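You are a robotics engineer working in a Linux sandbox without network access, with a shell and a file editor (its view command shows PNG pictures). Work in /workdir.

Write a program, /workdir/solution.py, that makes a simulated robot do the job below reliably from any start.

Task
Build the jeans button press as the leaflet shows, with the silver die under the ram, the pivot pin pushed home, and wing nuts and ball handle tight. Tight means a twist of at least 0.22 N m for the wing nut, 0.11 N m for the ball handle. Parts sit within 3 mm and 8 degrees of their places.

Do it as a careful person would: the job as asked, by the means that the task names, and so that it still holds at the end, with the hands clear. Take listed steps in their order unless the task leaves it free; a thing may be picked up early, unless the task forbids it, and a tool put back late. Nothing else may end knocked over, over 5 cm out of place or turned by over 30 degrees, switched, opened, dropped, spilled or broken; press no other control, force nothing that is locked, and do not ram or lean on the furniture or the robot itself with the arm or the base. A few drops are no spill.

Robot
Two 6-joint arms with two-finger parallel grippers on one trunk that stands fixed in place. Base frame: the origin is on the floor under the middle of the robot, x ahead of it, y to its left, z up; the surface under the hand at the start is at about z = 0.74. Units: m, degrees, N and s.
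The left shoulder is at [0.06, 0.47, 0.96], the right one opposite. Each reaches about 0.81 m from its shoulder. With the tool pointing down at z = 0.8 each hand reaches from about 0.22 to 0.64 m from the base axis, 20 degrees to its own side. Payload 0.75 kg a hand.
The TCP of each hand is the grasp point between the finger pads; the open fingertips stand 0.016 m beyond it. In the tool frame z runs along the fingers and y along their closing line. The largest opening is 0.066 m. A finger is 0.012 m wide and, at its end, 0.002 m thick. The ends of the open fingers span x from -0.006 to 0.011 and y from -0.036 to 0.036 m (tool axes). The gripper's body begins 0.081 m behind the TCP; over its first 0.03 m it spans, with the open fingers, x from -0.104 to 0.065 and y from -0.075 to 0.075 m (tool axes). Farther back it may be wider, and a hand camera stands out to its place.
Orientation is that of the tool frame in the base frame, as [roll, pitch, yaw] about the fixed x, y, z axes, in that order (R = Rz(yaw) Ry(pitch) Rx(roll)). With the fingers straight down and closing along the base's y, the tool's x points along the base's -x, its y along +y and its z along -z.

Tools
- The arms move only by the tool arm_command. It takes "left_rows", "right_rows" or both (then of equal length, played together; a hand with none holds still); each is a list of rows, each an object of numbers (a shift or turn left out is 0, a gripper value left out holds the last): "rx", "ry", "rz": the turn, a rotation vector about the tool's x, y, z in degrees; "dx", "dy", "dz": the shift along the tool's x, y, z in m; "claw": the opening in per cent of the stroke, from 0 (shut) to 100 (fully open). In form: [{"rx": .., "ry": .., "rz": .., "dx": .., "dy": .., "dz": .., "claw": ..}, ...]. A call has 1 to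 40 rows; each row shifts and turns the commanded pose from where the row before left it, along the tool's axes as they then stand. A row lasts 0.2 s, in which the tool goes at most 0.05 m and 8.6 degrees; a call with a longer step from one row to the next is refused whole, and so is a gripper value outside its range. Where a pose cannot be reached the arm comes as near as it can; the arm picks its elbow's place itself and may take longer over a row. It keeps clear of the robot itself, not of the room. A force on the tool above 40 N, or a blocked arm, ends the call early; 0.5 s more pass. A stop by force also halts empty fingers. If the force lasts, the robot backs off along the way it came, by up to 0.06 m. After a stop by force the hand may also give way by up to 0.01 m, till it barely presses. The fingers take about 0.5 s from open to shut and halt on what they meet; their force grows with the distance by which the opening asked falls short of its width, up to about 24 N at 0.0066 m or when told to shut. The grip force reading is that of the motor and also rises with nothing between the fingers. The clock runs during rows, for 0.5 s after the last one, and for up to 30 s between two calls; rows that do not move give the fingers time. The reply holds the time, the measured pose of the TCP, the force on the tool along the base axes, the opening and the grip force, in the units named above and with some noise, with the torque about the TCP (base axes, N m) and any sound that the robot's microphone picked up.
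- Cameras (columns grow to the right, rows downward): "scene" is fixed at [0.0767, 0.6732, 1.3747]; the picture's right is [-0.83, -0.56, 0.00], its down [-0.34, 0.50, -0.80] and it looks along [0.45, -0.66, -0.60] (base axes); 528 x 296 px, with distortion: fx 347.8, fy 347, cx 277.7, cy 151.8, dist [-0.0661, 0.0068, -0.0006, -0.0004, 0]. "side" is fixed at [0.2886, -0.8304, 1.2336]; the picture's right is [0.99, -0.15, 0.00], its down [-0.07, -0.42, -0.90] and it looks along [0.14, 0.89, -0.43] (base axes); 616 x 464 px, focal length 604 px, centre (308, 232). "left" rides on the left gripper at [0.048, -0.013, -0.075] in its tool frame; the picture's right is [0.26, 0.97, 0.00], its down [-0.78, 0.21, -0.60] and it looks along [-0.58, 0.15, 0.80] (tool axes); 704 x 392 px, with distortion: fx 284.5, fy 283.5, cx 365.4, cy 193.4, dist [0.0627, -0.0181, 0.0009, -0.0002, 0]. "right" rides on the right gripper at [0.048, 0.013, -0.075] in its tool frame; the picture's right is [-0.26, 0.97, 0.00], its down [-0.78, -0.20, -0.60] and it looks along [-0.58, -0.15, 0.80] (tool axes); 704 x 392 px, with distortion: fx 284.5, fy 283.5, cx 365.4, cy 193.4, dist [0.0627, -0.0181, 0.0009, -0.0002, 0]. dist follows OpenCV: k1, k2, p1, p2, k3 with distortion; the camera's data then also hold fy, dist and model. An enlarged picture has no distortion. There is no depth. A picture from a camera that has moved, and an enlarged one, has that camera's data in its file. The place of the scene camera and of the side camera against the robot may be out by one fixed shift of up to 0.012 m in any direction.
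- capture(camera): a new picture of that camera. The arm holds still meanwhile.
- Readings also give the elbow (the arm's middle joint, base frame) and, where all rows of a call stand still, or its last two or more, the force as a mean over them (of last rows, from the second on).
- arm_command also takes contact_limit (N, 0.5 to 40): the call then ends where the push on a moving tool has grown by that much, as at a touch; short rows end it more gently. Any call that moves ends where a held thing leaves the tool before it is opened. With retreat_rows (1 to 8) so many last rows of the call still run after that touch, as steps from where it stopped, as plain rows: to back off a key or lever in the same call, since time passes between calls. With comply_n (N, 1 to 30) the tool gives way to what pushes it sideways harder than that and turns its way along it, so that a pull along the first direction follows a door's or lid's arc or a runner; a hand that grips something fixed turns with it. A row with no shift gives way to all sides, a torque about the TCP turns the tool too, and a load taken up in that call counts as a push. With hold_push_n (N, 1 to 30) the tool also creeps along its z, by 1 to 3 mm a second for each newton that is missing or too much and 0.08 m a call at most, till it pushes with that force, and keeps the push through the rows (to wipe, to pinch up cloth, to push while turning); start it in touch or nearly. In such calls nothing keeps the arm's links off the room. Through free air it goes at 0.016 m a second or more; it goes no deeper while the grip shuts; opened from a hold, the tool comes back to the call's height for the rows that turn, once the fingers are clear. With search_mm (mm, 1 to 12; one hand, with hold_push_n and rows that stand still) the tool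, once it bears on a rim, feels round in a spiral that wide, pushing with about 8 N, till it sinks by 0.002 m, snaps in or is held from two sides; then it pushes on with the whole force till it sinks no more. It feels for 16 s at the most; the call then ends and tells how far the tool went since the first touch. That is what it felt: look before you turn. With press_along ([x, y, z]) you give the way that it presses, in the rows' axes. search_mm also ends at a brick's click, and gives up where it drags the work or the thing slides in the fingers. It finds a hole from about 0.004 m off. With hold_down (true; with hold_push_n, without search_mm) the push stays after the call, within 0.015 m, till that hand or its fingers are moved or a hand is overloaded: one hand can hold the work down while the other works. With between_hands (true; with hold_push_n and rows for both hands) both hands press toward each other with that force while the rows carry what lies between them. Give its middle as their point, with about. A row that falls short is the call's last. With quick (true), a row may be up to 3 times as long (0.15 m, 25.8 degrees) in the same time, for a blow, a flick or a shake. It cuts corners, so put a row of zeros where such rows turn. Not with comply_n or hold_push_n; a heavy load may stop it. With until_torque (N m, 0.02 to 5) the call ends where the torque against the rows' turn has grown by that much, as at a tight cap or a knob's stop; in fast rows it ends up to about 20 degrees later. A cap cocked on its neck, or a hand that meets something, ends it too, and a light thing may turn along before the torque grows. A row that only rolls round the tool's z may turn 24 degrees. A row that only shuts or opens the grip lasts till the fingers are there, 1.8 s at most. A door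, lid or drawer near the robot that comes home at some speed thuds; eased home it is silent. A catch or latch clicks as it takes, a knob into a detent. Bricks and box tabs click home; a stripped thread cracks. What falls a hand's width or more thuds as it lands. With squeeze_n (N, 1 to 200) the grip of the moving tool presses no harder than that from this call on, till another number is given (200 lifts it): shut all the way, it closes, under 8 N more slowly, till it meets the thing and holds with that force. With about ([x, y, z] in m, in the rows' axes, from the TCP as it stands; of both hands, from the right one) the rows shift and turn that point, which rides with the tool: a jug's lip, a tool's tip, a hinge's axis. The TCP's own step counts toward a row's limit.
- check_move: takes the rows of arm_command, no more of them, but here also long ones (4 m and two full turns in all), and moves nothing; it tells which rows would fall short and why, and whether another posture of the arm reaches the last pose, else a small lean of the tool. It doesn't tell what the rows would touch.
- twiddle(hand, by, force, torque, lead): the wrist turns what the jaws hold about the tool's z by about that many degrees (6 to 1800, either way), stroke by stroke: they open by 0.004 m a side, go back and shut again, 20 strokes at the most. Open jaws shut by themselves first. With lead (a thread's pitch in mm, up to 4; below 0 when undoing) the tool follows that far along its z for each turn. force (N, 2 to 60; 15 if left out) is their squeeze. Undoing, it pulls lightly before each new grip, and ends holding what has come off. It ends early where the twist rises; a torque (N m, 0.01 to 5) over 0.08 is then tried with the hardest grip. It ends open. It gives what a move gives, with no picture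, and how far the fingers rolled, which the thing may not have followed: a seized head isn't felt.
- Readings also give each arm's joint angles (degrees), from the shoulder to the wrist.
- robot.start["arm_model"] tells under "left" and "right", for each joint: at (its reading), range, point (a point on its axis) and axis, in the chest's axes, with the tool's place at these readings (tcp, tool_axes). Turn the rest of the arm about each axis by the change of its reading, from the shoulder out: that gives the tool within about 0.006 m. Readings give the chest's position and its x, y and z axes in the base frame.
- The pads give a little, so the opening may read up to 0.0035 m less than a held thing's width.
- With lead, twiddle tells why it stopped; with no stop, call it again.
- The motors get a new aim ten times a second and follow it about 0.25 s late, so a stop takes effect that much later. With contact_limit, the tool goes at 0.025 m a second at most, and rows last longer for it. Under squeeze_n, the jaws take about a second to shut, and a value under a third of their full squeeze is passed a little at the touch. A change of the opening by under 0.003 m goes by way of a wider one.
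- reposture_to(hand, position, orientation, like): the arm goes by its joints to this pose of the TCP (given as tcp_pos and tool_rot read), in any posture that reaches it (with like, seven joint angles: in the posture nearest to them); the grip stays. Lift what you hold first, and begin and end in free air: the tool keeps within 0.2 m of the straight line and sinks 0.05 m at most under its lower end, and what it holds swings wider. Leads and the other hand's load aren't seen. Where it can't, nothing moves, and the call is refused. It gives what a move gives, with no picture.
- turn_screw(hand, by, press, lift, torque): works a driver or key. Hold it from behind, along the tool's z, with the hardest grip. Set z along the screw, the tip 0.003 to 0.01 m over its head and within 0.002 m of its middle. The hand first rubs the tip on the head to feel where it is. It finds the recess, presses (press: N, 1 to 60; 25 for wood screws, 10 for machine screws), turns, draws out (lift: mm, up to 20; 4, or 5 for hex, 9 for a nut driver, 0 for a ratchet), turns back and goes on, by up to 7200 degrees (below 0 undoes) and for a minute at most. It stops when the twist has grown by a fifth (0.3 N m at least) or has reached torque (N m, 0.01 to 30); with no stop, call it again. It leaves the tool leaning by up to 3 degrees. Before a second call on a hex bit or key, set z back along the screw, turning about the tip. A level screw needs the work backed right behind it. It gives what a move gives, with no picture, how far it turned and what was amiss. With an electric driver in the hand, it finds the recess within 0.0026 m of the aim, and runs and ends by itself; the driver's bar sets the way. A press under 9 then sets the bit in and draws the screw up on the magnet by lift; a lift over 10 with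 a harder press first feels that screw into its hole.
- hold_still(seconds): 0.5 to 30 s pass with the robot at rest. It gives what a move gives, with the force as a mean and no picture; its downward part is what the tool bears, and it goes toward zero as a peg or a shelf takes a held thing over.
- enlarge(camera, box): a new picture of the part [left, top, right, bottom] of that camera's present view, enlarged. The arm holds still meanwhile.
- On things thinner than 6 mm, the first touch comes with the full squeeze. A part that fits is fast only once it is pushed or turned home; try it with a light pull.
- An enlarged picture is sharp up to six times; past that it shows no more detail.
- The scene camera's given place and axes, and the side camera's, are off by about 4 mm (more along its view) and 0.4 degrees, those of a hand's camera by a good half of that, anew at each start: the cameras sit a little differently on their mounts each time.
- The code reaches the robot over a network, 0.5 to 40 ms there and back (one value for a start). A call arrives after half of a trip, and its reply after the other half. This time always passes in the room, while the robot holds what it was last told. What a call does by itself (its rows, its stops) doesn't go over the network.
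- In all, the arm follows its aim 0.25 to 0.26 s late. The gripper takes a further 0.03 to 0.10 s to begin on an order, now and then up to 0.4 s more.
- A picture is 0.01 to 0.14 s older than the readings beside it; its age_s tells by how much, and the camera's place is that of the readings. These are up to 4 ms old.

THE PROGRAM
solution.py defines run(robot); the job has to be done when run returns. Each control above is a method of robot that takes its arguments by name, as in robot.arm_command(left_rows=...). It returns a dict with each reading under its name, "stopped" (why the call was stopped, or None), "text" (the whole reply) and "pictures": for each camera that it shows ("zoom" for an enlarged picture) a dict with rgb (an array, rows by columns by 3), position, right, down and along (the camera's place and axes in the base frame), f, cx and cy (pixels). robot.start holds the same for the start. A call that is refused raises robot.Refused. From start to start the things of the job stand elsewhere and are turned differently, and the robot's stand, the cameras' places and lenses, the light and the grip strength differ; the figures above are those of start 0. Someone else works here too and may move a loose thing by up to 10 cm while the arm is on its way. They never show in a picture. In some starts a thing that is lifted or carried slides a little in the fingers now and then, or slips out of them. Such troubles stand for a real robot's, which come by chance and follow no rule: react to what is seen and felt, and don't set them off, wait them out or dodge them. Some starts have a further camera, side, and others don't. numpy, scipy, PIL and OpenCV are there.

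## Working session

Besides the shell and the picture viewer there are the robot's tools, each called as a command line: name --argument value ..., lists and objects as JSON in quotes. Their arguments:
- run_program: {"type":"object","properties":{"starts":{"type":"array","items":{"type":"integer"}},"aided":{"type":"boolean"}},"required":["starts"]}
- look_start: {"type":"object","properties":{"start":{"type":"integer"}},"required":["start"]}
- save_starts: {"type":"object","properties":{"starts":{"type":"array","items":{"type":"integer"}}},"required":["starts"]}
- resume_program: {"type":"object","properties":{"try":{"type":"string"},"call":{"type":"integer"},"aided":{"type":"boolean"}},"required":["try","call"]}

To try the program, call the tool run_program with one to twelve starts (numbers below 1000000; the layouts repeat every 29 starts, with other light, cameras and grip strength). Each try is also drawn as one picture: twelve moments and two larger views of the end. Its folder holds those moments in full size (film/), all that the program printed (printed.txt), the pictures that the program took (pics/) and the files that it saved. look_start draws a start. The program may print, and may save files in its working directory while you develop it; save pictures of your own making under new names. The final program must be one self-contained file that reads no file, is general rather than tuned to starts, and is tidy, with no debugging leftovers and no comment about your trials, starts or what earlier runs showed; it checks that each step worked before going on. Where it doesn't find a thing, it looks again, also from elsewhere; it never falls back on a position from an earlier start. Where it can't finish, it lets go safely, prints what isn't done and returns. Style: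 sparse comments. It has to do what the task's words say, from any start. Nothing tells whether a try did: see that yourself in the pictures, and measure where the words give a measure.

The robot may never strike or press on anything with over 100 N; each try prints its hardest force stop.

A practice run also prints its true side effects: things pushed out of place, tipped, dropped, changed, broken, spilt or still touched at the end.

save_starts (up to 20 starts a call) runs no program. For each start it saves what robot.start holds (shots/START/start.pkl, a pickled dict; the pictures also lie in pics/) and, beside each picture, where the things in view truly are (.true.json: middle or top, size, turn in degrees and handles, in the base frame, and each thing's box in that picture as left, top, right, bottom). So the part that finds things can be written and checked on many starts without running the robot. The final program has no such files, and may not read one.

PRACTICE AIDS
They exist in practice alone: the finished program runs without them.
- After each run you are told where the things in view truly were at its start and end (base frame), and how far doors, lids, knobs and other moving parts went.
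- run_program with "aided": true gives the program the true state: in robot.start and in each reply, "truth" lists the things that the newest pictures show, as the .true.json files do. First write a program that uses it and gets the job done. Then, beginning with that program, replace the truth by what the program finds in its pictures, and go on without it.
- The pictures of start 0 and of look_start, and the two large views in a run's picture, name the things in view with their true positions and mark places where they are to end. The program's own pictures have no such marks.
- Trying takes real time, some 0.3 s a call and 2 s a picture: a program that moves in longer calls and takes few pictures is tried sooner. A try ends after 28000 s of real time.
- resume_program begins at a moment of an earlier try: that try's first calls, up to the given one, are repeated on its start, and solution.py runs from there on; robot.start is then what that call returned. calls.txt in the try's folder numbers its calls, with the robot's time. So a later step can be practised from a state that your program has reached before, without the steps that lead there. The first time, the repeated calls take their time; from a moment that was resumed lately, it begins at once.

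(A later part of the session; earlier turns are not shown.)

```bash
cd /workdir && cat src/job.py
```

```text
PARK = (0.24, 0.52, 1.05)
TIGHT = {'wing nut': 0.22, 'ball': 0.11}
LOOSE = ('lever', 'pin', 'ball')


class Seat:
    """Where a part belongs on its target (mm), how deep it goes past the rim, and how far off it still finds its way in."""

    def __init__(self, kind, target, place, depth, capture, short=0.0, lead=(0, 0, 0), R=None):
        self.kind, self.target, self.local = kind, target, at(np.eye(4), *place, R)
        self.depth, self.capture, self.short, self.lead = depth / 1000, capture / 1000, short / 1000, np.divide(lead, 1000)
        self.twist = {'frame': 0.4, 'lever': 1.0}.get(kind, 6) * DEG
        self.slant = {'frame': 1.0, 'ram': 1.2, 'lever': 1.5, 'pin': 1.5}.get(kind, 2.5) * DEG

    @property
    def P(self):
        return self.target.T @ self.local

    @property
    def way(self):
        return -self.P[:3, 2]

    def judge(self, stance, space):
        """What it costs that a threaded part cannot be turned far from this stance."""
        return 0.3 * (10 - len(arc(space, stance.T, stance.q, self.P, stance.opening, 10))) if self.kind in TIGHT else 0.0

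    def station(self, P):
        spins, out = 1 if SPINS.get(self.kind) == 1 else 24, P[:3, 2]
        return Station(shifted(P, out * self.short), out * (self.depth - self.short + 0.012), spins, 0.003, seat=self.judge)


class Builder:
    def __init__(self, robot):
        self.robot = robot
        self.arms = [Arm(robot, side) for side in ('left', 'right')]
        self.scene = scene = Scene()
        base, frame, lever = scene.base, scene.frame, scene.parts[10]
        self.seats = (
            [Seat('frame', base, (5, 13, 20), 19, 1.3)]
            + [Seat('washer', base, (x, 13, 29.9), 9.1, 1.6, 4.5) for x in (-80, 90)]
            + [Seat('wing nut', base, (x, 13, 31.9), 7.1, 1.4, 5.5) for x in (-80, 90)]
            + [Seat('silver die', frame, (-30, 0, 0.5), 9.4, 1.2), Seat('brass die', base, (-45, -35, 10.6), 9.4, 1.2),
               Seat('black die', base, (15, -35, 10.6), 9.4, 1.2), Seat('spring', frame, (-30.2, 0, 109), 6, 1.8),
               Seat('ram', frame, (-30.2, 0, 62), 73, 1.8), Seat('lever', frame, (-40.2, 0, 148.2), 21.8, 0.9, lead=(68, 0, 0)),
               Seat('pin', frame, (28, 17.6, 158.2), 31, 1.4, 7, R=rot([math.pi / 2, 0, 0])), Seat('ball', lever, (-72, 0, 7.7), 8.3, 1.4, 6.7)])

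    def space(self, arm, *but):
        return Space(self.scene, arm, self.scene.points(*but))

    def go(self, arm, q):
        part, G = arm.held or (None, None)
        space = self.space(arm, part)
        if not arm.in_step:
            arm.resync()
        path = arm.heavy and space.carry(arm.q, q, arm.hold, G) or space.route(arm.q, q, arm.width, part and (part.shape, G))
        if path is None:
            stash(noway=(arm.side, arm.q, q, arm.width, part and (part.kind, G)), errors=arm.errors, parts=[(p.kind, p.T) for p in self.scene.things(part)])
            raise Setback('no free way')
        note('go', arm.side, len(path), np.degrees(q))
        arm.parked = False
        arm.drive(path, pace=0.025 if part else 0.04, corners=len(path) < 12)
        if np.abs(arm.q - q).max() > 4 * DEG:
            note('  MISS', (arm.tool[:3, 3] - arm.fk(q)[:3, 3]) * 1e3, np.degrees(arm.q - q))

    def parking(self, arm):
        return arm.ik(pose(tool_axes(0.3 * arm.sign, 0), np.multiply(PARK, (1, arm.sign, 1))))

    def use(self, arm):
        for other in self.arms:
            if other is not arm and not other.parked:
                self.go(other, self.parking(other))
                other.parked = True

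    def blockers(self, part, eye, T):
        found, ray = [], apply(T, part.shape.middle) - eye
        for other in self.scene.things(part):
            share = np.clip((other.centre - eye) @ ray / (ray @ ray), 0, 1)
            if np.linalg.norm(other.centre - eye - share * ray) < other.shape.radius + part.shape.radius:
                found.append((other.shape, other.T, -0.0002))
        return found

    def refit(self, part, views, prior, reach=0.004, **options):
        views = [view for view in views if view]
        T, share, count = fit_shape(views, part.shape, part.T, prior, reach, self.blockers(part, views[0].T[:3, 3], part.T), **options)
        pivot = options.get('pivot', part.shape.middle)
        note('  fit', part.kind, (apply(T, pivot) - apply(part.T, pivot)) * 1e3, np.degrees(rotvec(T[:3, :3] @ part.T[:3, :3].T)), share, count)
        stash(kind=part.kind, T0=part.T, T=T, views=[(v.T, v.n) for v in views])
        return T, share, count

    def widest(self, arm, poses, least, *but):
        """The widest useful opening that is free at these poses."""
        space = self.space(arm, *but)
        need = min([0.004] + [space.gap(T, least) - 0.0003 for T in poses])
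        for opening in np.minimum(least + np.array([0.014, 0.009, 0.004]), STROKE):
            if min(space.gap(T, opening) for T in poses) > need:
                return opening
        return least

    def pick(self, part, stance):
        hold, arm = stance.hold, stance.hold.arm
        self.use(arm)
        self.go(arm, stance.q_entry)
        opening = self.widest(arm, [between(stance.T, stance.entry, k / 2) for k in range(3)], stance.opening, part)
        arm.jaws(opening)
        offset = inv(part.T) @ stance.P
        view = arm.zoom(apply(part.T, part.shape.corners))
        part.T, share, count = self.refit(part, [view], leeway((3, 3, 0.4), (0.3, 0.3, 8)))
        if share < 0.45:
            raise Setback('the %s is not where it was' % part.kind)
        if part.kind not in SPINS:
            part.T = matched(part.T, stance.P @ inv(offset))
        P = part.T @ offset
        T = P @ inv(hold.G)
        self.reach(arm, T, hold.entry)
        arm.jaws(0)
        note('  width', arm.width * 1e3, 'of', hold.width * 1e3, 'off', apply(inv(T), arm.tool[:3, 3]) * 1e3)
        if not hold.width - 0.005 < arm.width < hold.width + 0.003:
            raise Setback('missed the ' + part.kind)
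        lying = part.T if part.kind == 'lever' else matched(part.T, P)
        slip = apply(inv(arm.tool) @ lying, hold.centre) - apply(hold.G, hold.centre)
        arm.held, arm.hold = (part, shifted(hold.G, slip * (1, 0, 1))), hold
        if arm.heavy:
            arm.drive([arm.turned_to(arm.q[:3] - (0, 0, k * 0.02), arm.tool[:3, :3], arm.q) for k in range(1, 6)], free=False)
        else:
            arm.slide(shifted(arm.tool, stance.rise), pace=0.008)
        self.gauge(arm)

    def reach(self, arm, T, entry):
        """Brings the open fingers round a part."""
        for back, pace in ((entry - 0.014, 0.012), (0.014, 0.008), (0.002, 0.005)):
            arm.slide(shifted(T, -T[:3, 2] * back), pace=pace)
            note('   reach', apply(inv(shifted(T, -T[:3, 2] * back)), arm.tool[:3, 3]) * 1e3)
            if back > 0.01 and not arm.settle(shifted(T, -T[:3, 2] * back), 0.0035):
                raise Setback('something is in the way')
        arm.settle(T)

    def gauge(self, arm):
        """Measures how the part sits in the fingers."""
        (part, G), centre = arm.held, arm.hold.centre
        view = arm.zoom(apply(arm.tool @ G, part.shape.corners), 0.008)
        axes, blockers = view.tool[:3, :3], self.blockers(part, view.T[:3, 3], view.tool @ G)
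        prior = leeway((1, 0.3, 0.7), (1, 1.5, 1), axes)
        if len(edge_points(view, part.shape, view.tool @ G, blockers, 260)[0]) < 0.7 * len(edge_points(view, part.shape, view.tool @ G, (), 260)[0]):
            note('  gauge: hidden')
            return

        def tried(pivot, x, z, spin=0):
            start = shifted(turned(view.tool @ G @ pose(rot_z(spin * DEG)), apply(view.tool @ G, centre), axes[:, 1] * pivot * DEG), axes @ (x, 0, z) / 1000)
            T, share, _ = fit_shape([view], part.shape, start, prior, 0.003, blockers, pivot=centre)
            return share - 0.008 * abs(pivot) ** 0.8 - 0.01 * math.hypot(x, z), share, T

        fits = [tried(pivot, 0, 0, spin) for pivot in (0, -8, 8) for spin in range(0, 60, 6 if part.kind == 'pin' else 60)]
        if max(fit[1] for fit in fits) < 0.6:
            fits += [tried(*start) for start in itertools.product(range(-36, 37, 9), (-5, 0, 5), (-5, 0, 5, 10))]
        _, share, part.T = max(fits, key=lambda fit: fit[0])
        T0 = view.tool @ G
        note('  gauge', part.kind, (apply(part.T, centre) - apply(T0, centre)) @ axes * 1e3, np.degrees(rotvec(part.T[:3, :3] @ T0[:3, :3].T)) @ axes, share, len(fits))
        stash(kind=part.kind, T0=T0, T=part.T, views=[(view.T, view.n)])
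        if share < 0.35:
            raise Setback('the %s cannot be made out in the fingers' % part.kind)
        arm.held = part, inv(view.tool) @ part.T

    def aim(self, arm, target, point):
        """Measures where the press and the target on it lie as this arm sees them."""
        views = [view for view in (arm.look(), arm.zoom([point], 0.03)) if view]
        base, held = self.scene.base, [(arm.held[0].shape, views[0].tool @ arm.held[1], 0.0005)] if arm.held else []
        built = [base] + [part for part in self.scene.parts if part.built]
        shape = joined([(part.shape, inv(base.T) @ part.T) for part in built if part.kind not in LOOSE and part.kind != 'wing nut'])
        pivot, held = apply(inv(base.T), point), held + [(part.shape, part.T, 0.001) for part in built if part.kind in LOOSE and part is not target]
        T = fit_shape(views[:1], shape, base.T, leeway((3, 3, 0.7), (0.2, 0.2, 2)), 0.007, held, 500, pivot)[0]
        T, share, count = fit_shape(views, shape, T, leeway((1, 1, 0.7), (0.2, 0.2, 1)), 0.0015, held, 500, pivot)
        change = T @ inv(base.T)
        note('  aim', (apply(change, point) - point) * 1e3, np.degrees(rotvec(change[:3, :3])), share, count)
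        for part in built:
            part.T = change @ part.T
        others = held + [(part.shape, part.T, -0.0002) for part in built if part is not target and part.kind not in LOOSE]
        pivot = apply(inv(target.T), point)
        if target.kind in LOOSE:
            T, share, count = self.fit_lever(views, others)
        else:
            T, share, count = fit_shape(views, target.shape, target.T, leeway(0.4, (0.15, 0.15, 0.4)), 0.001, others, 500, pivot)
        note('  aim', target.kind, (apply(T, pivot) - point) * 1e3, np.degrees(rotvec(T[:3, :3] @ target.T[:3, :3].T)), share, count)
        stash(kind=target.kind, T0=target.T, T=T, views=[(v.T, v.n) for v in views])
        target.T = T

    def fit_lever(self, views, blockers):
        """The lever's pose in the fork, where it has some play."""
        P, fits = self.seats[10].P, []
        prior, hole = leeway((1.5, 0.5, 1), (1, 1.5, 1.5), P[:3, :3]), self.seats[10].lead + (0, 0, 0.01)
        for yaw, pitch in itertools.product((0, -1.7, 1.7), (0, -1.5, 1.5)):
            start = turned(P, apply(P, hole), P[:3, :3] @ np.radians([0, pitch, yaw]))
            fits.append(fit_shape(views, SHAPES['lever'], start, prior, 0.002, blockers, 400, hole, P))
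        return max(fits, key=lambda fit: fit[1])

    def hover(self, arm, T, way):
        """Brings the tool to a little before T, so that it comes on from there."""
        gap = (T[:3, 3] - arm.tool[:3, 3]) @ way
        if arm.heavy:
            if gap < 0.008:
                arm.drive([arm.turned_to(arm.q[:3] - (0, 0, (0.013 - gap) / Chain.FORE), arm.tool[:3, :3], arm.q)])
            return
        if gap < 0.011:
            arm.slide(shifted(arm.tool, way * (gap - 0.016)), pace=0.006)
        arm.slide(shifted(T, -way * 0.009), pace=0.004)

    def probe(self, arm, seat, P):
        """Feeds the held part toward P, its pose at the rim; returns whether it went in, and where it met the rim."""
        way, G = seat.way, arm.held[1]
        T, point = P @ inv(G), apply(G, seat.lead)
        self.hover(arm, T, way)
        side = np.linalg.svd([way])[2][1:]
        stalls, fixes, met, trace = 0, 0, None, []
        for _ in range(45):
            shift, turn = arm.miss(T, point)
            swing = arm.levers(point)[:3, 1]
            line = unit(swing) if unit(swing) @ way > 0.8 else way
            gap = shift @ way
            aside = shift - line * gap / (line @ way)
            trace.append('%.1f/%.1f' % (np.linalg.norm(aside) * 1e3, gap * 1e3))
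            if stalls < 3 and (gap > -0.001 or met is None):
                met = way * gap - shift
            if gap < -0.0025 or stalls > 8:
                break
            askew = abs(turn @ way) > seat.twist or np.linalg.norm(turn - way * (turn @ way)) > seat.slant
            care = weights(0.3, 0.5 * seat.slant / DEG, line, 2.5, 0.6 * seat.twist / DEG)
            if gap > 0.0015 and fixes < 14 and (askew or np.linalg.norm(aside) > 0.0006 + 0.1 * max(gap - 0.004, 0)):
                arm.nudge(aside + line * min(gap - 0.004, 0), turn, point, care)
                fixes += 1
                trace[-1] += 'T'
                continue
            push = np.eye(6)[1] * 0.0018 / np.linalg.norm(swing)
            if stalls > 2:
                sway = 0.002 * np.array([math.cos(2.4 * stalls), math.sin(2.4 * stalls)]) @ side + shift - way * gap
                J = arm.levers(point)[:3] * (1, line is way, line is way, 1, 1, 0)
                change = J.T @ np.linalg.solve(J @ J.T + 1e-3 * np.eye(3), sway + way * 0.0018 * (line is way))
                arm.step(change + push * (line is not way), False)
                trace[-1] += 'W'
            elif line is way:
                arm.nudge(aside * (gap > 0) + way * 0.0018, turn * (gap > 0), point, care, gap > 0.003)
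            else:
                arm.step(push, gap > 0.003, 0.7)
            gain = gap - arm.miss(T, point)[0] @ way
            stalls = stalls + 1 if stalls > 2 or (gap < 0.0025 and gain < 0.0004) else 0
        note('  probe', ' '.join(trace), 'met', met * 1e3, 'turn', np.degrees(turn))
        return gap < -0.0025 or (seat.kind in TIGHT and gap < -0.0004 and np.linalg.norm(shift - way * gap) < 0.001), met

    def feed(self, arm, seat):
        """Feeds the held part in past the rim, trying nearby places till it goes in; returns its pose when home."""
        way = seat.way
        side = np.linalg.svd([way])[2][1:]
        spots = np.stack(np.meshgrid(*[np.arange(-12, 13) * 0.0003] * 2), -1).reshape(-1, 2)
        chance = (1 + np.sum(spots ** 2, 1) / 0.001 ** 2) ** -2.5

        def caught(at):
            return np.exp(-(np.linalg.norm(spots - at, axis=-1) / seat.capture) ** 4)

        for attempt in range(8):
            self.gauge(arm)
            self.aim(arm, seat.target, apply(seat.P, seat.lead) - way * seat.depth)
            P = seat.P if SPINS.get(seat.kind) == 1 else matched(seat.P, arm.tool @ arm.held[1])
            offset = spots[np.argmax(caught(spots[:, None]) @ chance)] @ side
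            inside, met = self.probe(arm, seat, shifted(P, offset - way * seat.depth))
            if inside:
                return shifted(P, (offset + met) / 2)
            chance *= 1 - 0.8 * caught(side @ (offset + met))
            self.hover(arm, shifted(P, -way * (seat.depth + 0.004)) @ inv(arm.held[1]), way)
        raise Setback('the %s does not go in' % seat.kind)

    def press(self, arm, P, way, lead=(0, 0, 0), beyond=0.0015):
        """Moves the held part on toward P till it is there or stuck; returns how far it is short."""
        T, point, stalls, trace = P @ inv(arm.held[1]), apply(arm.held[1], lead), 0, []
        for _ in range(45):
            shift, turn = arm.miss(T, point)
            gap = shift @ way
            trace.append('%.1f/%.1f' % (np.linalg.norm(shift - way * gap) * 1e3, gap * 1e3))
            if gap < 0.0005 - beyond or stalls > 2 - (gap < 0.0015):
                break
            arm.nudge(0.5 * (shift - way * gap) + way * np.clip(0.6 * gap, 0.0018, 0.005), 0.5 * turn, point, weights(0.5, 1, way, 0.7, 2), False, 0.75)
            stalls = stalls + 1 if gap - arm.miss(T, point)[0] @ way < 0.0004 else 0
        note('  press', ' '.join(trace), 'turn', np.degrees(turn))
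        return gap

    def release(self, arm, opening):
        part, G = arm.held
        T = arm.tool
        part.T, arm.held = T @ G, None
        arm.jaws(opening)
        note('  let go', (arm.tool[:3, 3] - T[:3, 3]) * 1e3)
        arm.slide(shifted(T, -T[:3, 2] * arm.hold.entry), pace=0.012)

    def put_down(self, part, stance):
        hold, arm = stance.hold, stance.hold.arm
        self.go(arm, stance.q_over)
        self.gauge(arm)
        G = arm.held[1]
        P = stance.P if part.kind in SPINS else matched(stance.P, arm.tool @ G)
        self.hover(arm, P @ inv(G), -UP)
        self.press(arm, P, -UP, hold.centre, 0.001)
        self.release(arm, stance.opening)
        part.T = P
        part.T = self.refit(part, [arm.zoom(apply(P, part.shape.corners))], leeway((3, 3, 0.4), (0.3, 0.3, 8)))[0]

    def fetch(self, part, seat):
        """Brings the part to just before its seat; returns the stance there."""
        for _ in range(5):
            pick, put, last = plan_transfer(self.scene, self.arms, part, seat.station(seat.P))
            self.pick(part, pick)
            if last:
                self.go(put.hold.arm, put.q_over)
                return put
            self.put_down(part, put)
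        raise Setback('no way to bring the %s to its place' % part.kind)

    def stage(self):
        """Moves parts out from where the frame will stand in the way of the hands."""
        frame, coming = self.scene.frame, apply(self.seats[0].P, SHAPES['frame'].skin)
        lying, frame.T = frame.T, self.seats[0].P
        goals = [seat.P for seat in self.seats]
        frame.T = lying
        for part, seat, P in zip(self.scene.parts[1:-1], self.seats[1:], goals[1:]):
            move = plan_transfer(self.scene, self.arms, part, seat.station(P), coming)
            if move:
                self.pick(part, move[0])
                self.put_down(part, move[1])

    def insert(self, part, seat):
        put = self.fetch(part, seat)
        arm = put.hold.arm
        P = self.feed(arm, seat)
        if part.kind in TIGHT:
            self.start_thread(arm, P, put.opening)
        else:
            self.press(arm, shifted(P, -seat.way * seat.short), seat.way, seat.lead, 0 if seat.short else 0.0015)
        held = arm.tool @ arm.held[1]
        self.release(arm, put.opening)
        part.T = seat.P if SPINS.get(part.kind) == 1 else matched(seat.P, held)
        if part.kind in TIGHT or part.kind == 'pin':
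            part.T = shifted(part.T, -seat.way * seat.short)
        view = arm.zoom(apply(part.T, part.shape.corners), 0.01)
        part.T, share, count = self.refit(part, [view], leeway(1, (1, 1, 3)), 0.003)
        part.built = True
        tell(part.kind)

    def start_thread(self, arm, P, opening):
        """Turns the held part on its stud as far as the arm can, with a light push."""
        part, G = arm.held
        now = arm.tool @ G
        S = matched(shifted(P, UP * (now[2, 3] - P[2, 3] - 0.001)), now)
        path = arc(self.space(arm, part), S @ inv(G), arm.q, S, opening, 24)
        note('  start thread', len(path) * 6)
        if path:
            arm.drive(path, pace=0.014, free=False)

    def enter(self, part, seat, orbit, spin):
        """Brings the open fingers round a part that is on its stud."""
        arm = orbit.hold.arm
        self.use(arm)
        T = orbit.pose(self.axis(part, seat), spin)
        self.go(arm, arm.solve(shifted(T, -T[:3, 2] * 0.035), orbit.joints(self.axis(part, seat), spin))[0])
        arm.jaws(SPREAD)
        self.aim(arm, seat.target, part.centre)
        self.watch(arm, part, seat, True)
        self.reach(arm, orbit.pose(self.axis(part, seat), spin), 0.035)

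    def leave(self, arm):
        arm.slide(shifted(arm.tool, -arm.tool[:3, 2] * 0.035), pace=0.012)

    def axis(self, part, seat):
        return pose(seat.P[:3, :3], part.T[:3, 3])

    def wings(self, part, seat):
        M = inv(seat.P) @ part.T
        return math.atan2(M[1, 0], M[0, 0]) if part.kind in SPINS else None

    def watch(self, arm, part, seat, anew=False):
        """Measures a part on its stud; the press is taken to have moved with it."""
        height = (part.T[:3, 3] - seat.P[:3, 3]) @ -seat.way
        start = matched(shifted(seat.P, -seat.way * height), part.T) if anew else part.T
        view = arm.zoom(apply(start, part.shape.corners), 0.012)
        blockers, prior = self.blockers(part, view.T[:3, 3], start), leeway((2, 2, 0.7), (0.4, 0.4, 12))
        fits = [fit_shape([view], part.shape, start, prior, 0.005, blockers)]
        if fits[0][1] < 0.62 and part.kind in SPINS:
            fits += [fit_shape([view], part.shape, start @ pose(rot_z(spin * DEG)), prior, 0.005, blockers) for spin in range(15, 180, 15)]
        T, share, count = max(fits, key=lambda fit: fit[1])
        note('  watch', (T[:3, 3] - start[:3, 3]) * 1e3, 'off', (T[:3, 3] - seat.P[:3, 3]) * 1e3, 'spin', math.degrees(rotvec(T[:3, :3] @ start[:3, :3].T)[2]), share, count, len(fits))
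        stash(kind=part.kind, T0=start, T=T, views=[(view.T, view.n)])
        if share < 0.3:
            raise Setback('the %s is not on its stud' % part.kind)
        part.T = matched(pose(seat.P[:3, :3], T[:3, 3]), T)

    def screw(self, part, seat):
        """Runs a part down its stud stroke by stroke, and tightens it."""
        choices = orbits([self.space(arm, part) for arm in self.arms], part.kind, seat.P)
        orbit, firm, idle = None, False, {arm: [0.08] for arm in self.arms}
        for count in range(80):
            before, (orbit, start) = orbit, best_stroke(choices, orbit, self.wings(part, seat), firm)
            arm = orbit.hold.arm
            if orbit is not before:
                if before:
                    self.leave(before.hold.arm)
                note('orbit', arm.side, orbit.hold.pitch / DEG, orbit.hold.flip, (orbit.high - orbit.low) / DEG, orbit.price)
                self.enter(part, seat, orbit, start)
                spin, start = start, orbit.stroke(self.wings(part, seat), firm)[0]
                start = max(start, orbit.low)
            S = self.axis(part, seat)
            arm.drive(orbit.way(S, spin, start), pace=0.03)
            arm.settle(orbit.pose(S, start), 0.0013, tries=4)
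            arm.jaws(0)
            width = arm.width
            if not orbit.hold.width - 0.004 < width < 0.036:
                raise Setback('missed the ' + part.kind)
            friction = np.median(idle[arm][-7:])
            goal = friction + 1.7 * TIGHT[part.kind]
            spin, twist = self.tighten(orbit, S, start, goal) if firm else self.run_down(orbit, S, start)
            note('  stroke', count, 'firm' * firm, 'from', (orbit.high - start) / DEG, 'by', (start - spin) / DEG, 'width', width * 1e3, arm.width * 1e3, 'twist %.2f' % twist, 'friction %.2f' % friction,
                 'miss', arm.miss(orbit.pose(S, spin), (0.003, 0, 0.012))[0] * 1e3)
            arm.jaws(SPREAD)
            part.T = expected = part.T @ pose(rot_z(spin - start))
            if count % 6 == 5:
                self.aim(arm, seat.target, part.centre)
            self.watch(arm, part, seat, count % 6 == 5)
            tell(part.kind)
            if firm and twist >= goal:
                return self.leave(arm)
            behind = (rotvec(part.T[:3, :3] @ expected[:3, :3].T)[2] + 1.2) % math.pi - 1.2 if part.kind in SPINS else 0
            firm = twist > friction + 0.1 or behind > 8 * DEG
            if not firm:
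                idle[arm].append(twist)
        raise Setback('the %s does not get tight' % part.kind)

    def run_down(self, orbit, S, start):
        """One quick stroke; returns the spin at which it ended and the twist there."""
        arm = orbit.hold.arm
        try:
            arm.drive(orbit.way(S, start, orbit.low), pace=0.02, free=False, until_torque=0.12)
        except Halted:
            arm.resync()
            M = inv(S) @ arm.tool @ orbit.hold.G
            return start + wrap(math.atan2(M[1, 0], M[0, 0]) - start + 1.5) - 1.5, 1.0
        return orbit.low, arm.twist

    def tighten(self, orbit, S, spin, goal):
        """One slow stroke that ends at the twist asked for, or where the fingers begin to slip off."""
        arm, twists, width = orbit.hold.arm, [0.0], 0.0
        while spin > orbit.low and len(twists) < 30:
            before, spin = orbit.joints(S, spin), spin - 3 * DEG
            q = orbit.joints(S, spin)
            low, high = arm.band(q)
            arm._order(q + np.where(q > before, high, low))
            twists.append(arm.twist)
            width = max(width, arm.width)
            if min(twists[-2:]) >= goal or arm.width < width - 0.0007:
                break
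        note('  twists', ' '.join('%.2f' % t for t in twists[1:]))
        return spin, min(twists[-2:])

    def push_home(self, pin, seat):
        """Squeezes the pin's head toward the far cheek of the fork, which puts no load on the press."""
        frame = self.scene.frame
        short = np.clip((seat.P[:3, 3] - pin.T[:3, 3]) @ seat.way, 0, 0.012)
        arm, local, q = plan_pinch([self.space(arm, pin) for arm in self.arms], frame.T, short)
        self.use(arm)
        self.go(arm, q)
        arm.jaws(STROKE)
        self.aim(arm, frame, apply(frame.T, local[:3, 3]))
        self.reach(arm, frame.T @ local, 0.04)
        for opening in (0.054, 0.048, 0.042):
            arm.jaws(opening)
        width = arm.width
        arm.jaws(0.056)
        self.leave(arm)
        note('  pinch', width * 1e3)
        pin.T = matched(seat.P, pin.T)
        tell('pin', 'lever')
        if not 0.0445 < width < 0.0478:
            raise Setback('the pin is not home')
```

```bash
cd /workdir && cat src/kin.py src/cam.py src/shapes.py
```

```text
import functools
import itertools
import math

import numpy as np
import cv2
from scipy.spatial import ConvexHull, cKDTree
from scipy.spatial.transform import Rotation

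UP = np.array([0.0, 0.0, 1.0])
DEG = math.pi / 180
BOARD_Z, TABLE_Z, GRID = 0.746, 0.740, 0.02
STROKE = 0.066


def unit(v):
    v = np.asarray(v, float)
    return v / max(np.linalg.norm(v), 1e-12)


def rot(v):
    return cv2.Rodrigues(np.asarray(v, float))[0]


def rotvec(R):
    return Rotation.from_matrix(R).as_rotvec()


def rot_y(a):
    c, s = math.cos(a), math.sin(a)
    return np.array([[c, 0, s], [0, 1, 0], [-s, 0, c]])


def rot_z(a):
    c, s = math.cos(a), math.sin(a)
    return np.array([[c, -s, 0], [s, c, 0], [0, 0, 1]])


def pose(R=None, p=(0, 0, 0)):
    T = np.eye(4)
    if R is not None:
        T[:3, :3] = R
    T[:3, 3] = p
    return T


def inv(T):
    return pose(T[:3, :3].T, -T[:3, :3].T @ T[:3, 3])


def apply(T, P):
    return np.asarray(P, float) @ T[:3, :3].T + T[:3, 3]


def shifted(T, d):
    return pose(T[:3, :3], T[:3, 3] + np.asarray(d, float))


def at(T, x, y, z, R=None):
    return T @ pose(R, np.array([x, y, z]) / 1000)


def wrap(a):
    return (a + math.pi) % (2 * math.pi) - math.pi


def tool_axes(yaw, tilt, roll=0.0):
    """Fingers down, leaning by tilt so that they point toward yaw."""
    return rot_z(yaw) @ rot_y(math.pi - tilt) @ rot_z(roll)


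def angle_between(A, B):
    return math.acos(max(-1.0, min(1.0, (np.sum(A[:3, :3] * B[:3, :3]) - 1) / 2)))


def between(A, B, share):
    return pose(A[:3, :3] @ rot(rotvec(A[:3, :3].T @ B[:3, :3]) * share), A[:3, 3] + (B[:3, 3] - A[:3, 3]) * share)


def turned(T, centre, turn):
    R = rot(turn)
    return pose(R, centre - R @ centre) @ T


def matched(T, other):
    """T, spun about its own z to be as like the other pose as it can."""
    M = T[:3, :3].T @ other[:3, :3]
    return T @ pose(rot_z(math.atan2(M[1, 0] - M[0, 1], M[0, 0] + M[1, 1])))


class Chain:
    UPPER, FORE, HAND, CRANK = 0.3059, 0.300, 0.1997, 11.31 * DEG
    LOW = np.radians([-150, -95, 11.31, -172, -103, -173])
    HIGH = np.radians([150, 70, 170, 172, 124, 173])

    def __init__(self, shoulder):
        self.shoulder = np.asarray(shoulder, float)

    def frames(self, q):
        A = rot_z(q[0])
        elbow = self.shoulder + A @ rot_y(q[1] + self.CRANK)[:, 2] * self.UPPER
        F = A @ rot_y(q[1] + q[2])
        wrist = elbow + F[:, 2] * self.FORE
        G = F @ rot_z(q[3])
        R = G @ rot_y(q[4]) @ rot_z(q[5])
        axes = np.array([UP, A[:, 1], A[:, 1], F[:, 2], G[:, 1], R[:, 2]])
        points = np.array([self.shoulder, self.shoulder, elbow, wrist, wrist, wrist])
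        return pose(R, wrist + R[:, 2] * self.HAND), axes, points

    def fk(self, q):
        return self.frames(q)[0]

    def solve(self, T, near=None):
        """Elbow-up joint angles for one pose or many, and the wrist's distance from the shoulder."""
        w = T[..., :3, 3] - T[..., :3, 2] * self.HAND - self.shoulder
        stretch = np.linalg.norm(w, axis=-1)
        a, b, d = self.UPPER, self.FORE, np.clip(stretch, 0.1, 0.605)
        lean = np.arctan2(np.hypot(w[..., 0], w[..., 1]), w[..., 2])
        q0 = np.arctan2(w[..., 1], w[..., 0])
        q1 = lean - np.arccos((a * a + d * d - b * b) / (2 * a * d)) - self.CRANK
        q2 = np.pi - np.arccos((a * a + b * b - d * d) / (2 * a * b)) + self.CRANK
        c0, s0, c, s = (f(q)[..., None] for q in (q0, q1 + q2) for f in (np.cos, np.sin))
        out, side, up = c0 * T[..., 0, :3] + s0 * T[..., 1, :3], c0 * T[..., 1, :3] - s0 * T[..., 0, :3], T[..., 2, :3]
        under, along = c * out - s * up, s * out + c * up
        q3, q5 = np.arctan2(side[..., 2], under[..., 2]), np.arctan2(along[..., 1], -along[..., 0])
        q4 = np.arccos(np.clip(along[..., 2], -1, 1))
        flip = np.abs(q3 * 0.75 if near is None else wrap(q3 - near[3])) > np.pi / 2
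        return np.stack([q0, q1, q2, wrap(q3 + np.pi * flip), q4 * (1 - 2 * flip), wrap(q5 + np.pi * flip)], -1), stretch


class View:
    """A picture with its lens; T takes camera coordinates to the world."""

    def __init__(self, pic):
        self.rgb = np.asarray(pic['rgb'])
        self.h, self.w = self.rgb.shape[:2]
        self.f = np.array([pic['f'], pic.get('fy', pic['f'])], float)
        self.c = np.array([pic['cx'], pic['cy']], float) - 0.5
        self.dist = np.array(pic.get('dist', [0] * 5), float)
        u, _, vt = np.linalg.svd(np.column_stack([pic['right'], pic['down'], pic['along']]))
        self.told = pose(u @ vt, pic['position'])
        self.T = self.told.copy()
        self.blockers = []
        self._blurred = {}

    def blurred(self, sigma):
        sigma = round(2 ** (round(2 * math.log2(sigma)) / 2), 2)
        if sigma not in self._blurred:
            self._blurred[sigma] = cv2.GaussianBlur(self.rgb.astype(np.float32), (0, 0), sigma)
        return self._blurred[sigma]

    def _warp(self, n):
        k1, k2, p1, p2, k3 = self.dist
        x, y = n[..., 0], n[..., 1]
        r = np.minimum(x * x + y * y, 2.6)
        g = 1 + r * (k1 + r * (k2 + r * k3))
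        return np.stack([x * g + 2 * p1 * x * y + p2 * (r + 2 * x * x),
                         y * g + p1 * (r + 2 * y * y) + 2 * p2 * x * y], -1)

    def pixels(self, C):
        n = C[..., :2] / np.maximum(C[..., 2:], 1e-4)
        return (self._warp(n) if self.dist.any() else n) * self.f + self.c

    def project(self, P):
        return self.pixels((np.asarray(P, float) - self.T[:3, 3]) @ self.T[:3, :3])

    def normalised(self, px):
        d = (np.asarray(px, float) - self.c) / self.f
        n = d
        for _ in range(8 if self.dist.any() else 0):
            n = n + d - self._warp(n)
        return np.concatenate([n, np.ones_like(n[..., :1])], -1)

    def on_level(self, px, z):
        d = self.normalised(px) @ self.T[:3, :3].T
        return self.T[:3, 3] + d * ((z - self.T[2, 3]) / np.minimum(d[..., 2:], -1e-6))

    def inside(self, px, margin=0):
        return ((px[..., 0] >= margin) & (px[..., 0] <= self.w - 1 - margin)
                & (px[..., 1] >= margin) & (px[..., 1] <= self.h - 1 - margin))


def sample(img, px):
    px = np.asarray(px, np.float32)
    flat = px.reshape(-1, 2)
    pad = -len(flat) % 256
    flat = np.concatenate([flat, np.zeros((pad, 2), np.float32)]).reshape(-1, 256, 2)
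    if not len(flat):
        return np.zeros(px.shape[:-1] + img.shape[2:], img.dtype)
    out = cv2.remap(img, flat, None, cv2.INTER_LINEAR, borderMode=cv2.BORDER_REPLICATE)
    out = out.reshape((-1,) + img.shape[2:])
    return out[:len(out) - pad].reshape(px.shape[:-1] + img.shape[2:])


def grid_marks(view, sigma=1.0):
    """Points on thin pale lines over an even grey ground, and the lines' directions."""
    col = cv2.GaussianBlur(view.rgb.astype(np.float32), (0, 0), sigma)
    g = np.log(col.mean(2) + 8)
    xx, yy = cv2.Sobel(g, -1, 2, 0, ksize=3) / 4, cv2.Sobel(g, -1, 0, 2, ksize=3) / 4
    xy = cv2.Sobel(g, -1, 1, 1, ksize=3) / 4
    strength = np.hypot((xx - yy) / 2, xy) - (xx + yy) / 2
    a, b = cv2.GaussianBlur((yy - xx) / 2, (0, 0), 2), cv2.GaussianBlur(-xy, (0, 0), 2)
    v, u = np.nonzero((strength > 0.008) & (np.hypot(a, b) > 0.0018))
    angle = np.arctan2(b[v, u], a[v, u]) / 2
    n = np.column_stack([np.cos(angle), np.sin(angle)])
    p = np.column_stack([u, v]).astype(float)
    lo, mid, hi = sample(strength, p - n), strength[v, u], sample(strength, p + n)
    keep = (mid > lo) & (mid >= hi) & view.inside(p, 5)
    p, n = p[keep], n[keep]
    p = p + n * (0.5 * (lo - hi) / np.minimum(lo - 2 * mid + hi, -1e-9))[keep, None]
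    one, two, top = sample(col, p - 3.5 * sigma * n), sample(col, p + 3.5 * sigma * n), sample(col, p)
    level = one.mean(1) + 5
    keep = ((np.abs(one - two).max(1) < 0.1 * level) & (np.ptp(one, axis=1) < 0.42 * level)
            & (one[:, 0] < 1.17 * one[:, 2]) & (level > 35) & (level < 215) & (top.mean(1) < 1.6 * level))
    return p[keep], np.column_stack([-n[keep, 1], n[keep, 0]])


def level_by_grid(view, p, t, R):
    """Turns R till the marks' directions run along the world's x and y."""
    n = np.cross(view.normalised(p), view.normalised(p + t))
    n /= np.linalg.norm(n, axis=1, keepdims=True)
    for width in (0.2, 0.14, 0.1, 0.07, 0.05, 0.04, 0.03, 0.03):
        m = n @ R.T
        axis = (np.abs(m[:, 1]) < np.abs(m[:, 0])).astype(int)
        r = m[np.arange(len(m)), axis]
        J = np.cross(m, np.eye(3)[axis])
        w = 1 / (1 + (r / width) ** 2) ** 2
        R = rot(-np.linalg.solve((J.T * w) @ J + 0.5 * np.eye(3), J.T @ (w * r))) @ R
    return R, 1 - axis, np.abs(r) < 0.09


def grid_residuals(T, rays, across, focal):
    """Distance in pixels of each mark from the nearest grid line, and its change with the pose."""
    d = rays @ T[:3, :3].T
    hit = T[:3, 3] + d * ((BOARD_Z - T[2, 3]) / np.minimum(d[:, 2:], -1e-3))
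    i = np.arange(len(d))
    line = np.round(hit[i, across] / GRID) * GRID
    foot = hit.copy()
    foot[i, across] = line
    arm = foot - T[:3, 3]
    n = np.cross(arm, np.eye(3)[1 - across])
    n /= np.linalg.norm(n, axis=1, keepdims=True)
    dist = np.linalg.norm(arm, axis=1)
    e = d / np.linalg.norm(d, axis=1, keepdims=True)
    r = focal * np.sum(n * e, 1)
    J = focal * np.hstack([n / dist[:, None], np.cross(e, n)])
    spacing = focal * GRID * np.abs(n[i, across]) / dist
    return r, J, spacing


def nudge(T, x):
    return pose(rot(x[3:]) @ T[:3, :3], T[:3, 3] + x[:3])


def fit_grid(view, T, spread=0.1):
    """The camera's pose over the board's grid, up to whole squares, and its information matrix."""
    p, t = grid_marks(view)
    ray = view.normalised(p) @ T[:3, :3].T
    keep = ray[:, 2] < -0.35 * np.linalg.norm(ray, axis=1)
    p, t = p[keep], t[keep]
    if len(p) < 200:
        return None
    R, across, good = level_by_grid(view, p, t, T[:3, :3])
    rays, across = view.normalised(p[good]), across[good]
    if min(np.sum(across == 0), np.sum(across == 1)) < 60:
        return None
    d = rays @ R.T
    slope = d[:, :2] / -d[:, 2:]
    centre = np.median(slope, 0)
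    weight = np.exp(-np.sum((slope - centre) ** 2, 1) / (2 * (0.07 / (T[2, 3] - BOARD_Z)) ** 2))
    heights = (T[2, 3] - BOARD_Z) * np.exp(np.linspace(-spread, spread, 41))
    sums = [np.exp(2j * np.pi / GRID * np.outer(heights, slope[across == k, k])) @ weight[across == k] for k in (0, 1)]
    best = np.argmax(np.abs(sums[0]) + np.abs(sums[1]))
    place = np.array([-np.angle(sums[k][best]) * GRID / (2 * np.pi) for k in (0, 1)])
    T = pose(R, [*place, BOARD_Z + heights[best]])
    apart = np.linalg.norm(slope - centre, axis=1) * heights[best]
    for radius, width in ((0.06, 0.2), (0.08, 0.15), (0.12, 0.12), (0.18, 0.1), (0.3, 0.06), (0.5, 0.04), (0.5, 0.03)):
        r, J, spacing = grid_residuals(T, rays, across, view.f[0])
        scale = np.maximum(width * spacing, 0.4) if radius < 0.3 else np.clip(width * spacing, 0.4, 1.0)
        w = (spacing > 6) / (1 + (r / scale) ** 2) ** 2 / (1 + (apart / radius) ** 6)
        H = (J.T * w) @ J
        T = nudge(T, -np.linalg.solve(H + np.diag([1e3] * 3 + [3e3] * 3), J.T @ (w * r)))
    r, J, spacing = grid_residuals(T, rays, across, view.f[0])
    near = (np.abs(r) < 0.8) & (spacing > 6)
    if min(np.sum(near & (across == k)) for k in (0, 1)) < 60 or near.sum() < 0.55 * np.sum(spacing > 6):
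        return None
    return T, H


class Solid:
    """A convex body, given by its corners in mm."""

    def __init__(self, corners):
        P = self.corners = np.asarray(corners, float) / 1000
        hull = ConvexHull(P)
        eq = hull.equations
        self.planes = eq[np.unique(np.round(eq * [1, 1, 1, 100], 3), axis=0, return_index=True)[1]]
        face, k = np.nonzero(hull.neighbors > np.arange(len(eq))[:, None])
        edges = np.stack([P[hull.simplices[face, (k + 1) % 3]], P[hull.simplices[face, (k + 2) % 3]],
                          eq[face, :3], eq[hull.neighbors[face, k], :3]], 1)
        self.edges = edges[np.sum(edges[:, 2] * edges[:, 3], 1) < 0.99999]
        self.triangles = P[hull.simplices]


def box(x0, x1, y0, y1, z0, z1):
    return Solid([(x, y, z) for x in (x0, x1) for y in (y0, y1) for z in (z0, z1)])


def slab(outline, y0, y1):
    return Solid([(x, y, z) for x, z in outline for y in (y0, y1)])


def lathe(profile, x=0, y=0, sides=24):
    turn = np.arange(sides) * 2 * np.pi / sides
    return Solid([(x + r * math.cos(a), y + r * math.sin(a), z) for r, z in profile for a in turn])


def ring(centre, diameter, normal=UP):
    """The rim of a hole or a mark on a flat face, as edges."""
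    normal = unit(normal)
    u = unit(np.cross(normal, [0.9, 0.1, 0.3]))
    turn = np.linspace(0, 2 * np.pi, 25)[:, None]
    P = (centre + diameter / 2 * (np.cos(turn) * u + np.sin(turn) * np.cross(normal, u))) / 1000
    return np.stack([P[:-1], P[1:], np.tile(normal, (24, 1)), np.tile(normal, (24, 1))], 1)


class Shape:
    """Convex bodies joined to one thing."""

    def __init__(self, solids, rings=()):
        self.solids, self.rings = solids, list(rings)
        self.planes = np.vstack([s.planes for s in solids])
        self.firsts = np.cumsum([0] + [len(s.planes) for s in solids[:-1]])
        self.edges = np.vstack([s.edges for s in solids] + list(rings))
        bend = np.sum(self.edges[:, 2] * self.edges[:, 3], 1)
        self.sharp = (bend < 0.8) | (bend > 0.999999)
        self.corners = np.vstack([s.corners for s in solids])
        self.middle = (self.corners.min(0) + self.corners.max(0)) / 2
        self.radius = np.linalg.norm(self.corners - self.middle, axis=1).max()
        self._skin = None

    def gap(self, P):
        """How far points lie outside, at least."""
        return np.maximum.reduceat(P @ self.planes[:, :3].T + self.planes[:, 3], self.firsts, axis=1).min(1)

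    def hides(self, P, eye, grow=-0.0002):
        start = P @ self.planes[:, :3].T + self.planes[:, 3] - grow
        fall = start - (self.planes[:, :3] @ eye + self.planes[:, 3] - grow)
        t = start / np.where(np.abs(fall) < 1e-12, 1e-12, fall)
        enter = np.maximum.reduceat(np.where(fall > -1e-12, t, 0), self.firsts, axis=1)
        leave = np.minimum.reduceat(np.where(fall > -1e-12, 1, t), self.firsts, axis=1)
        return (np.maximum(enter, 0) < np.minimum(leave, 1)).any(1)

    def outline(self, eye, count):
        """Points on the edges that face eye, and the edges' directions."""
        E = self.edges
        front = np.einsum('ijk,ik->ij', E[:, 2:], eye - E[:, 0]) > 0
        E = E[(front[:, 0] != front[:, 1]) | (front[:, 0] & self.sharp)]
        along = E[:, 1] - E[:, 0]
        length = np.linalg.norm(np.cross(along, unit(eye - self.middle)), axis=1) + 1e-9
        ends = np.cumsum(length)
        at = (np.arange(count) + 0.5) * ends[-1] / count
        k = np.searchsorted(ends, at)
        return E[k, 1] - along[k] * ((ends[k] - at) / length[k])[:, None], along[k] / np.linalg.norm(along[k], axis=1, keepdims=True)

    @property
    def skin(self):
        if self._skin is None:
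            step = 0.003 if self.radius < 0.06 else 0.005
            points = [self.corners]
            for tri in np.vstack([s.triangles for s in self.solids]):
                n = int(np.linalg.norm(tri - np.roll(tri, 1, 0), axis=1).max() / step) + 1
                i, j = np.triu_indices(n + 1)
                points.append(np.column_stack([i, j - i, n - j]) / n @ tri)
            points = np.vstack(points)
            self._skin = points[np.unique(np.round(points / step), axis=0, return_index=True)[1]]
        return self._skin


def joined(members):
    """One shape made of several, each with its pose."""
    return Shape([Solid(apply(T, solid.corners) * 1000) for shape, T in members for solid in shape.solids],
                 [np.hstack([apply(T, edges[:, :2]), edges[:, 2:] @ T[:3, :3].T]) for shape, T in members for edges in shape.rings])


def die(radius, recess):
    return Shape([lathe([(3, 0), (3.8, 0.8), (3.8, 9.4)], sides=12), lathe([(radius, 9.4), (radius, 25.4)])],
                 [ring((0, 0, 25.4), recess)] if recess else [])


WING = [(6, 0.5), (7, 0.5), (16.8, 7.7), (16.8, 17.1), (10.9, 17.1), (6, 9)]
GLOBE = [(15.7 * math.cos(a), 20.6 + 15.7 * math.sin(a)) for a in np.linspace(-0.96, 1.17, 9)]
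SHAPES = {
    'base': Shape([box(-124.8, 124.8, -54.8, 54.8, 0, 20), lathe([(3, 20), (3, 26), (2, 27)], 62, 13, 12)]
                  + [lathe([(3, 20), (3, 38), (2, 39)], x, 13, 12) for x in (-80, 90)],
                  [ring((x, -35, 20), d) for x, d in ((-45, 8.6), (15, 8.6), (-27, 7.9), (33, 7.9))]),
    'frame': Shape([box(-99.9, 99.9, -24, 24, 0, 9.9), box(14.3, 41.7, -13, 13, 9.9, 146),
                    box(14.3, 41.7, 6.6, 13.4, 146, 170), box(14.3, 41.7, -13.4, -6.6, 146, 170),
                    slab([(0.5, 9.9), (14.3, 9.9), (14.3, 38.5)], -6, 6),
                    slab([(-17, 86), (14.3, 69), (14.3, 111), (-17, 106.7)], -9.5, 9.5), lathe([(16, 76.3), (16, 115)], -30.2)],
                   [ring((x, 0, 9.9), d) for x, d in ((-85, 7), (85, 7), (57, 7), (-30, 8.4))] + [ring((-30.2, 0, 115), 22.8)]
                   + [ring((28, 13.4 * s, 158.2), 6.5, (0, s, 0)) for s in (-1, 1)]),
    'washer': Shape([lathe([(9, 0), (9, 2)])], [ring((0, 0, 2), 7.4), ring((0, 0, 0), 7.4, -UP)]),
    'wing nut': Shape([lathe([(7, 0), (7, 8.9)]), slab(WING, -1.3, 1.3), slab([(-x, z) for x, z in WING], -1.3, 1.3)],
                      [ring((0, 0, 8.9), 6.8), ring((0, 0, 0), 6.8, -UP)]),
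    'silver die': die(11, 0),
    'brass die': die(9, 8),
    'black die': die(9, 12),
    'spring': Shape([lathe([(9.2, 0.3), (9.2, 25.3)])], [ring((0, 0, 24.5), 14), ring((0, 0, 1), 14, -UP)]),
    'ram': Shape([lathe([(5, 0), (6, 1), (6, 74)], sides=16), lathe([(11, 74), (11, 85), (10, 86)])]),
    'lever': Shape([slab([(-82, 0), (-82, 7.7), (-62, 7.7), (-62, 0)], -5.8, 5.8),
                    slab([(-62, 0), (-62, 7.7), (18, 19.8), (82, 19.8), (82, 0)], -5.8, 5.8),
                    lathe([(3, 7.7), (3, 15), (2, 16)], -72, 0, 12)], [ring((68.2, 5.8 * s, 10), 6.5, (0, s, 0)) for s in (-1, 1)]),
    'pin': Shape([lathe([(1.7, 0), (2.9, 2), (2.9, 31)], sides=12), lathe([(9.2, 31), (9.2, 49), (8.2, 50)], sides=6)]),
    'ball': Shape([lathe([(9, 0), (9, 8)]), lathe(GLOBE)], [ring((0, 0, 0), 7, -UP)]),
    'board': Shape([box(-210, 210, -340, 340, -6, 0)]),
    'holders': Shape([box(-164, -156, 30, 110, 0, 8), box(-105, 55, 250, 290, 0, 14), box(93, 127, 183, 217, 0, 30)],
                     [ring((x, 270, 14), 8.6) for x in (-80, -25, 30)] + [ring((110, 200, 30), 13)]),
}


@functools.lru_cache(None)
def fingers(opening):
    """Both fingers in the tool's frame, so many mm apart."""
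    blade = [(x, y, 16.5) for x in (-2, 8.5) for y in (0, 2)] + [(x, y, -45) for x in (-17, 23) for y in (3, 24)]
    root = [(x, y, z) for x, z in ((23, -45), (32, -52), (32, -58), (24, -82), (-20, -82), (-22, -58), (-17, -45)) for y in (3, 25)]
    return Shape([Solid([(x, side * (opening / 2 + y), z) for x, y, z in part]) for part in (blade, root) for side in (1, -1)])


@functools.lru_cache(None)
def palm(lens_side):
    """The gripper's body, wrist and cameras."""
    return Shape([
        box(-24, 26, -75, 75, -112, -81), box(-38, 30, -30, 30, -150, -112), box(-38, 38, -32, 32, -240, -150),
        slab([(26, -86), (44, -76), (55, -72), (66, -84), (55, -99), (26, -96)], 13 * lens_side - 13, 13 * lens_side + 13),
        slab([(-38, -118), (-58, -116), (-94, -99), (-110, -126), (-72, -148), (-38, -142)], -32, 32)])
```

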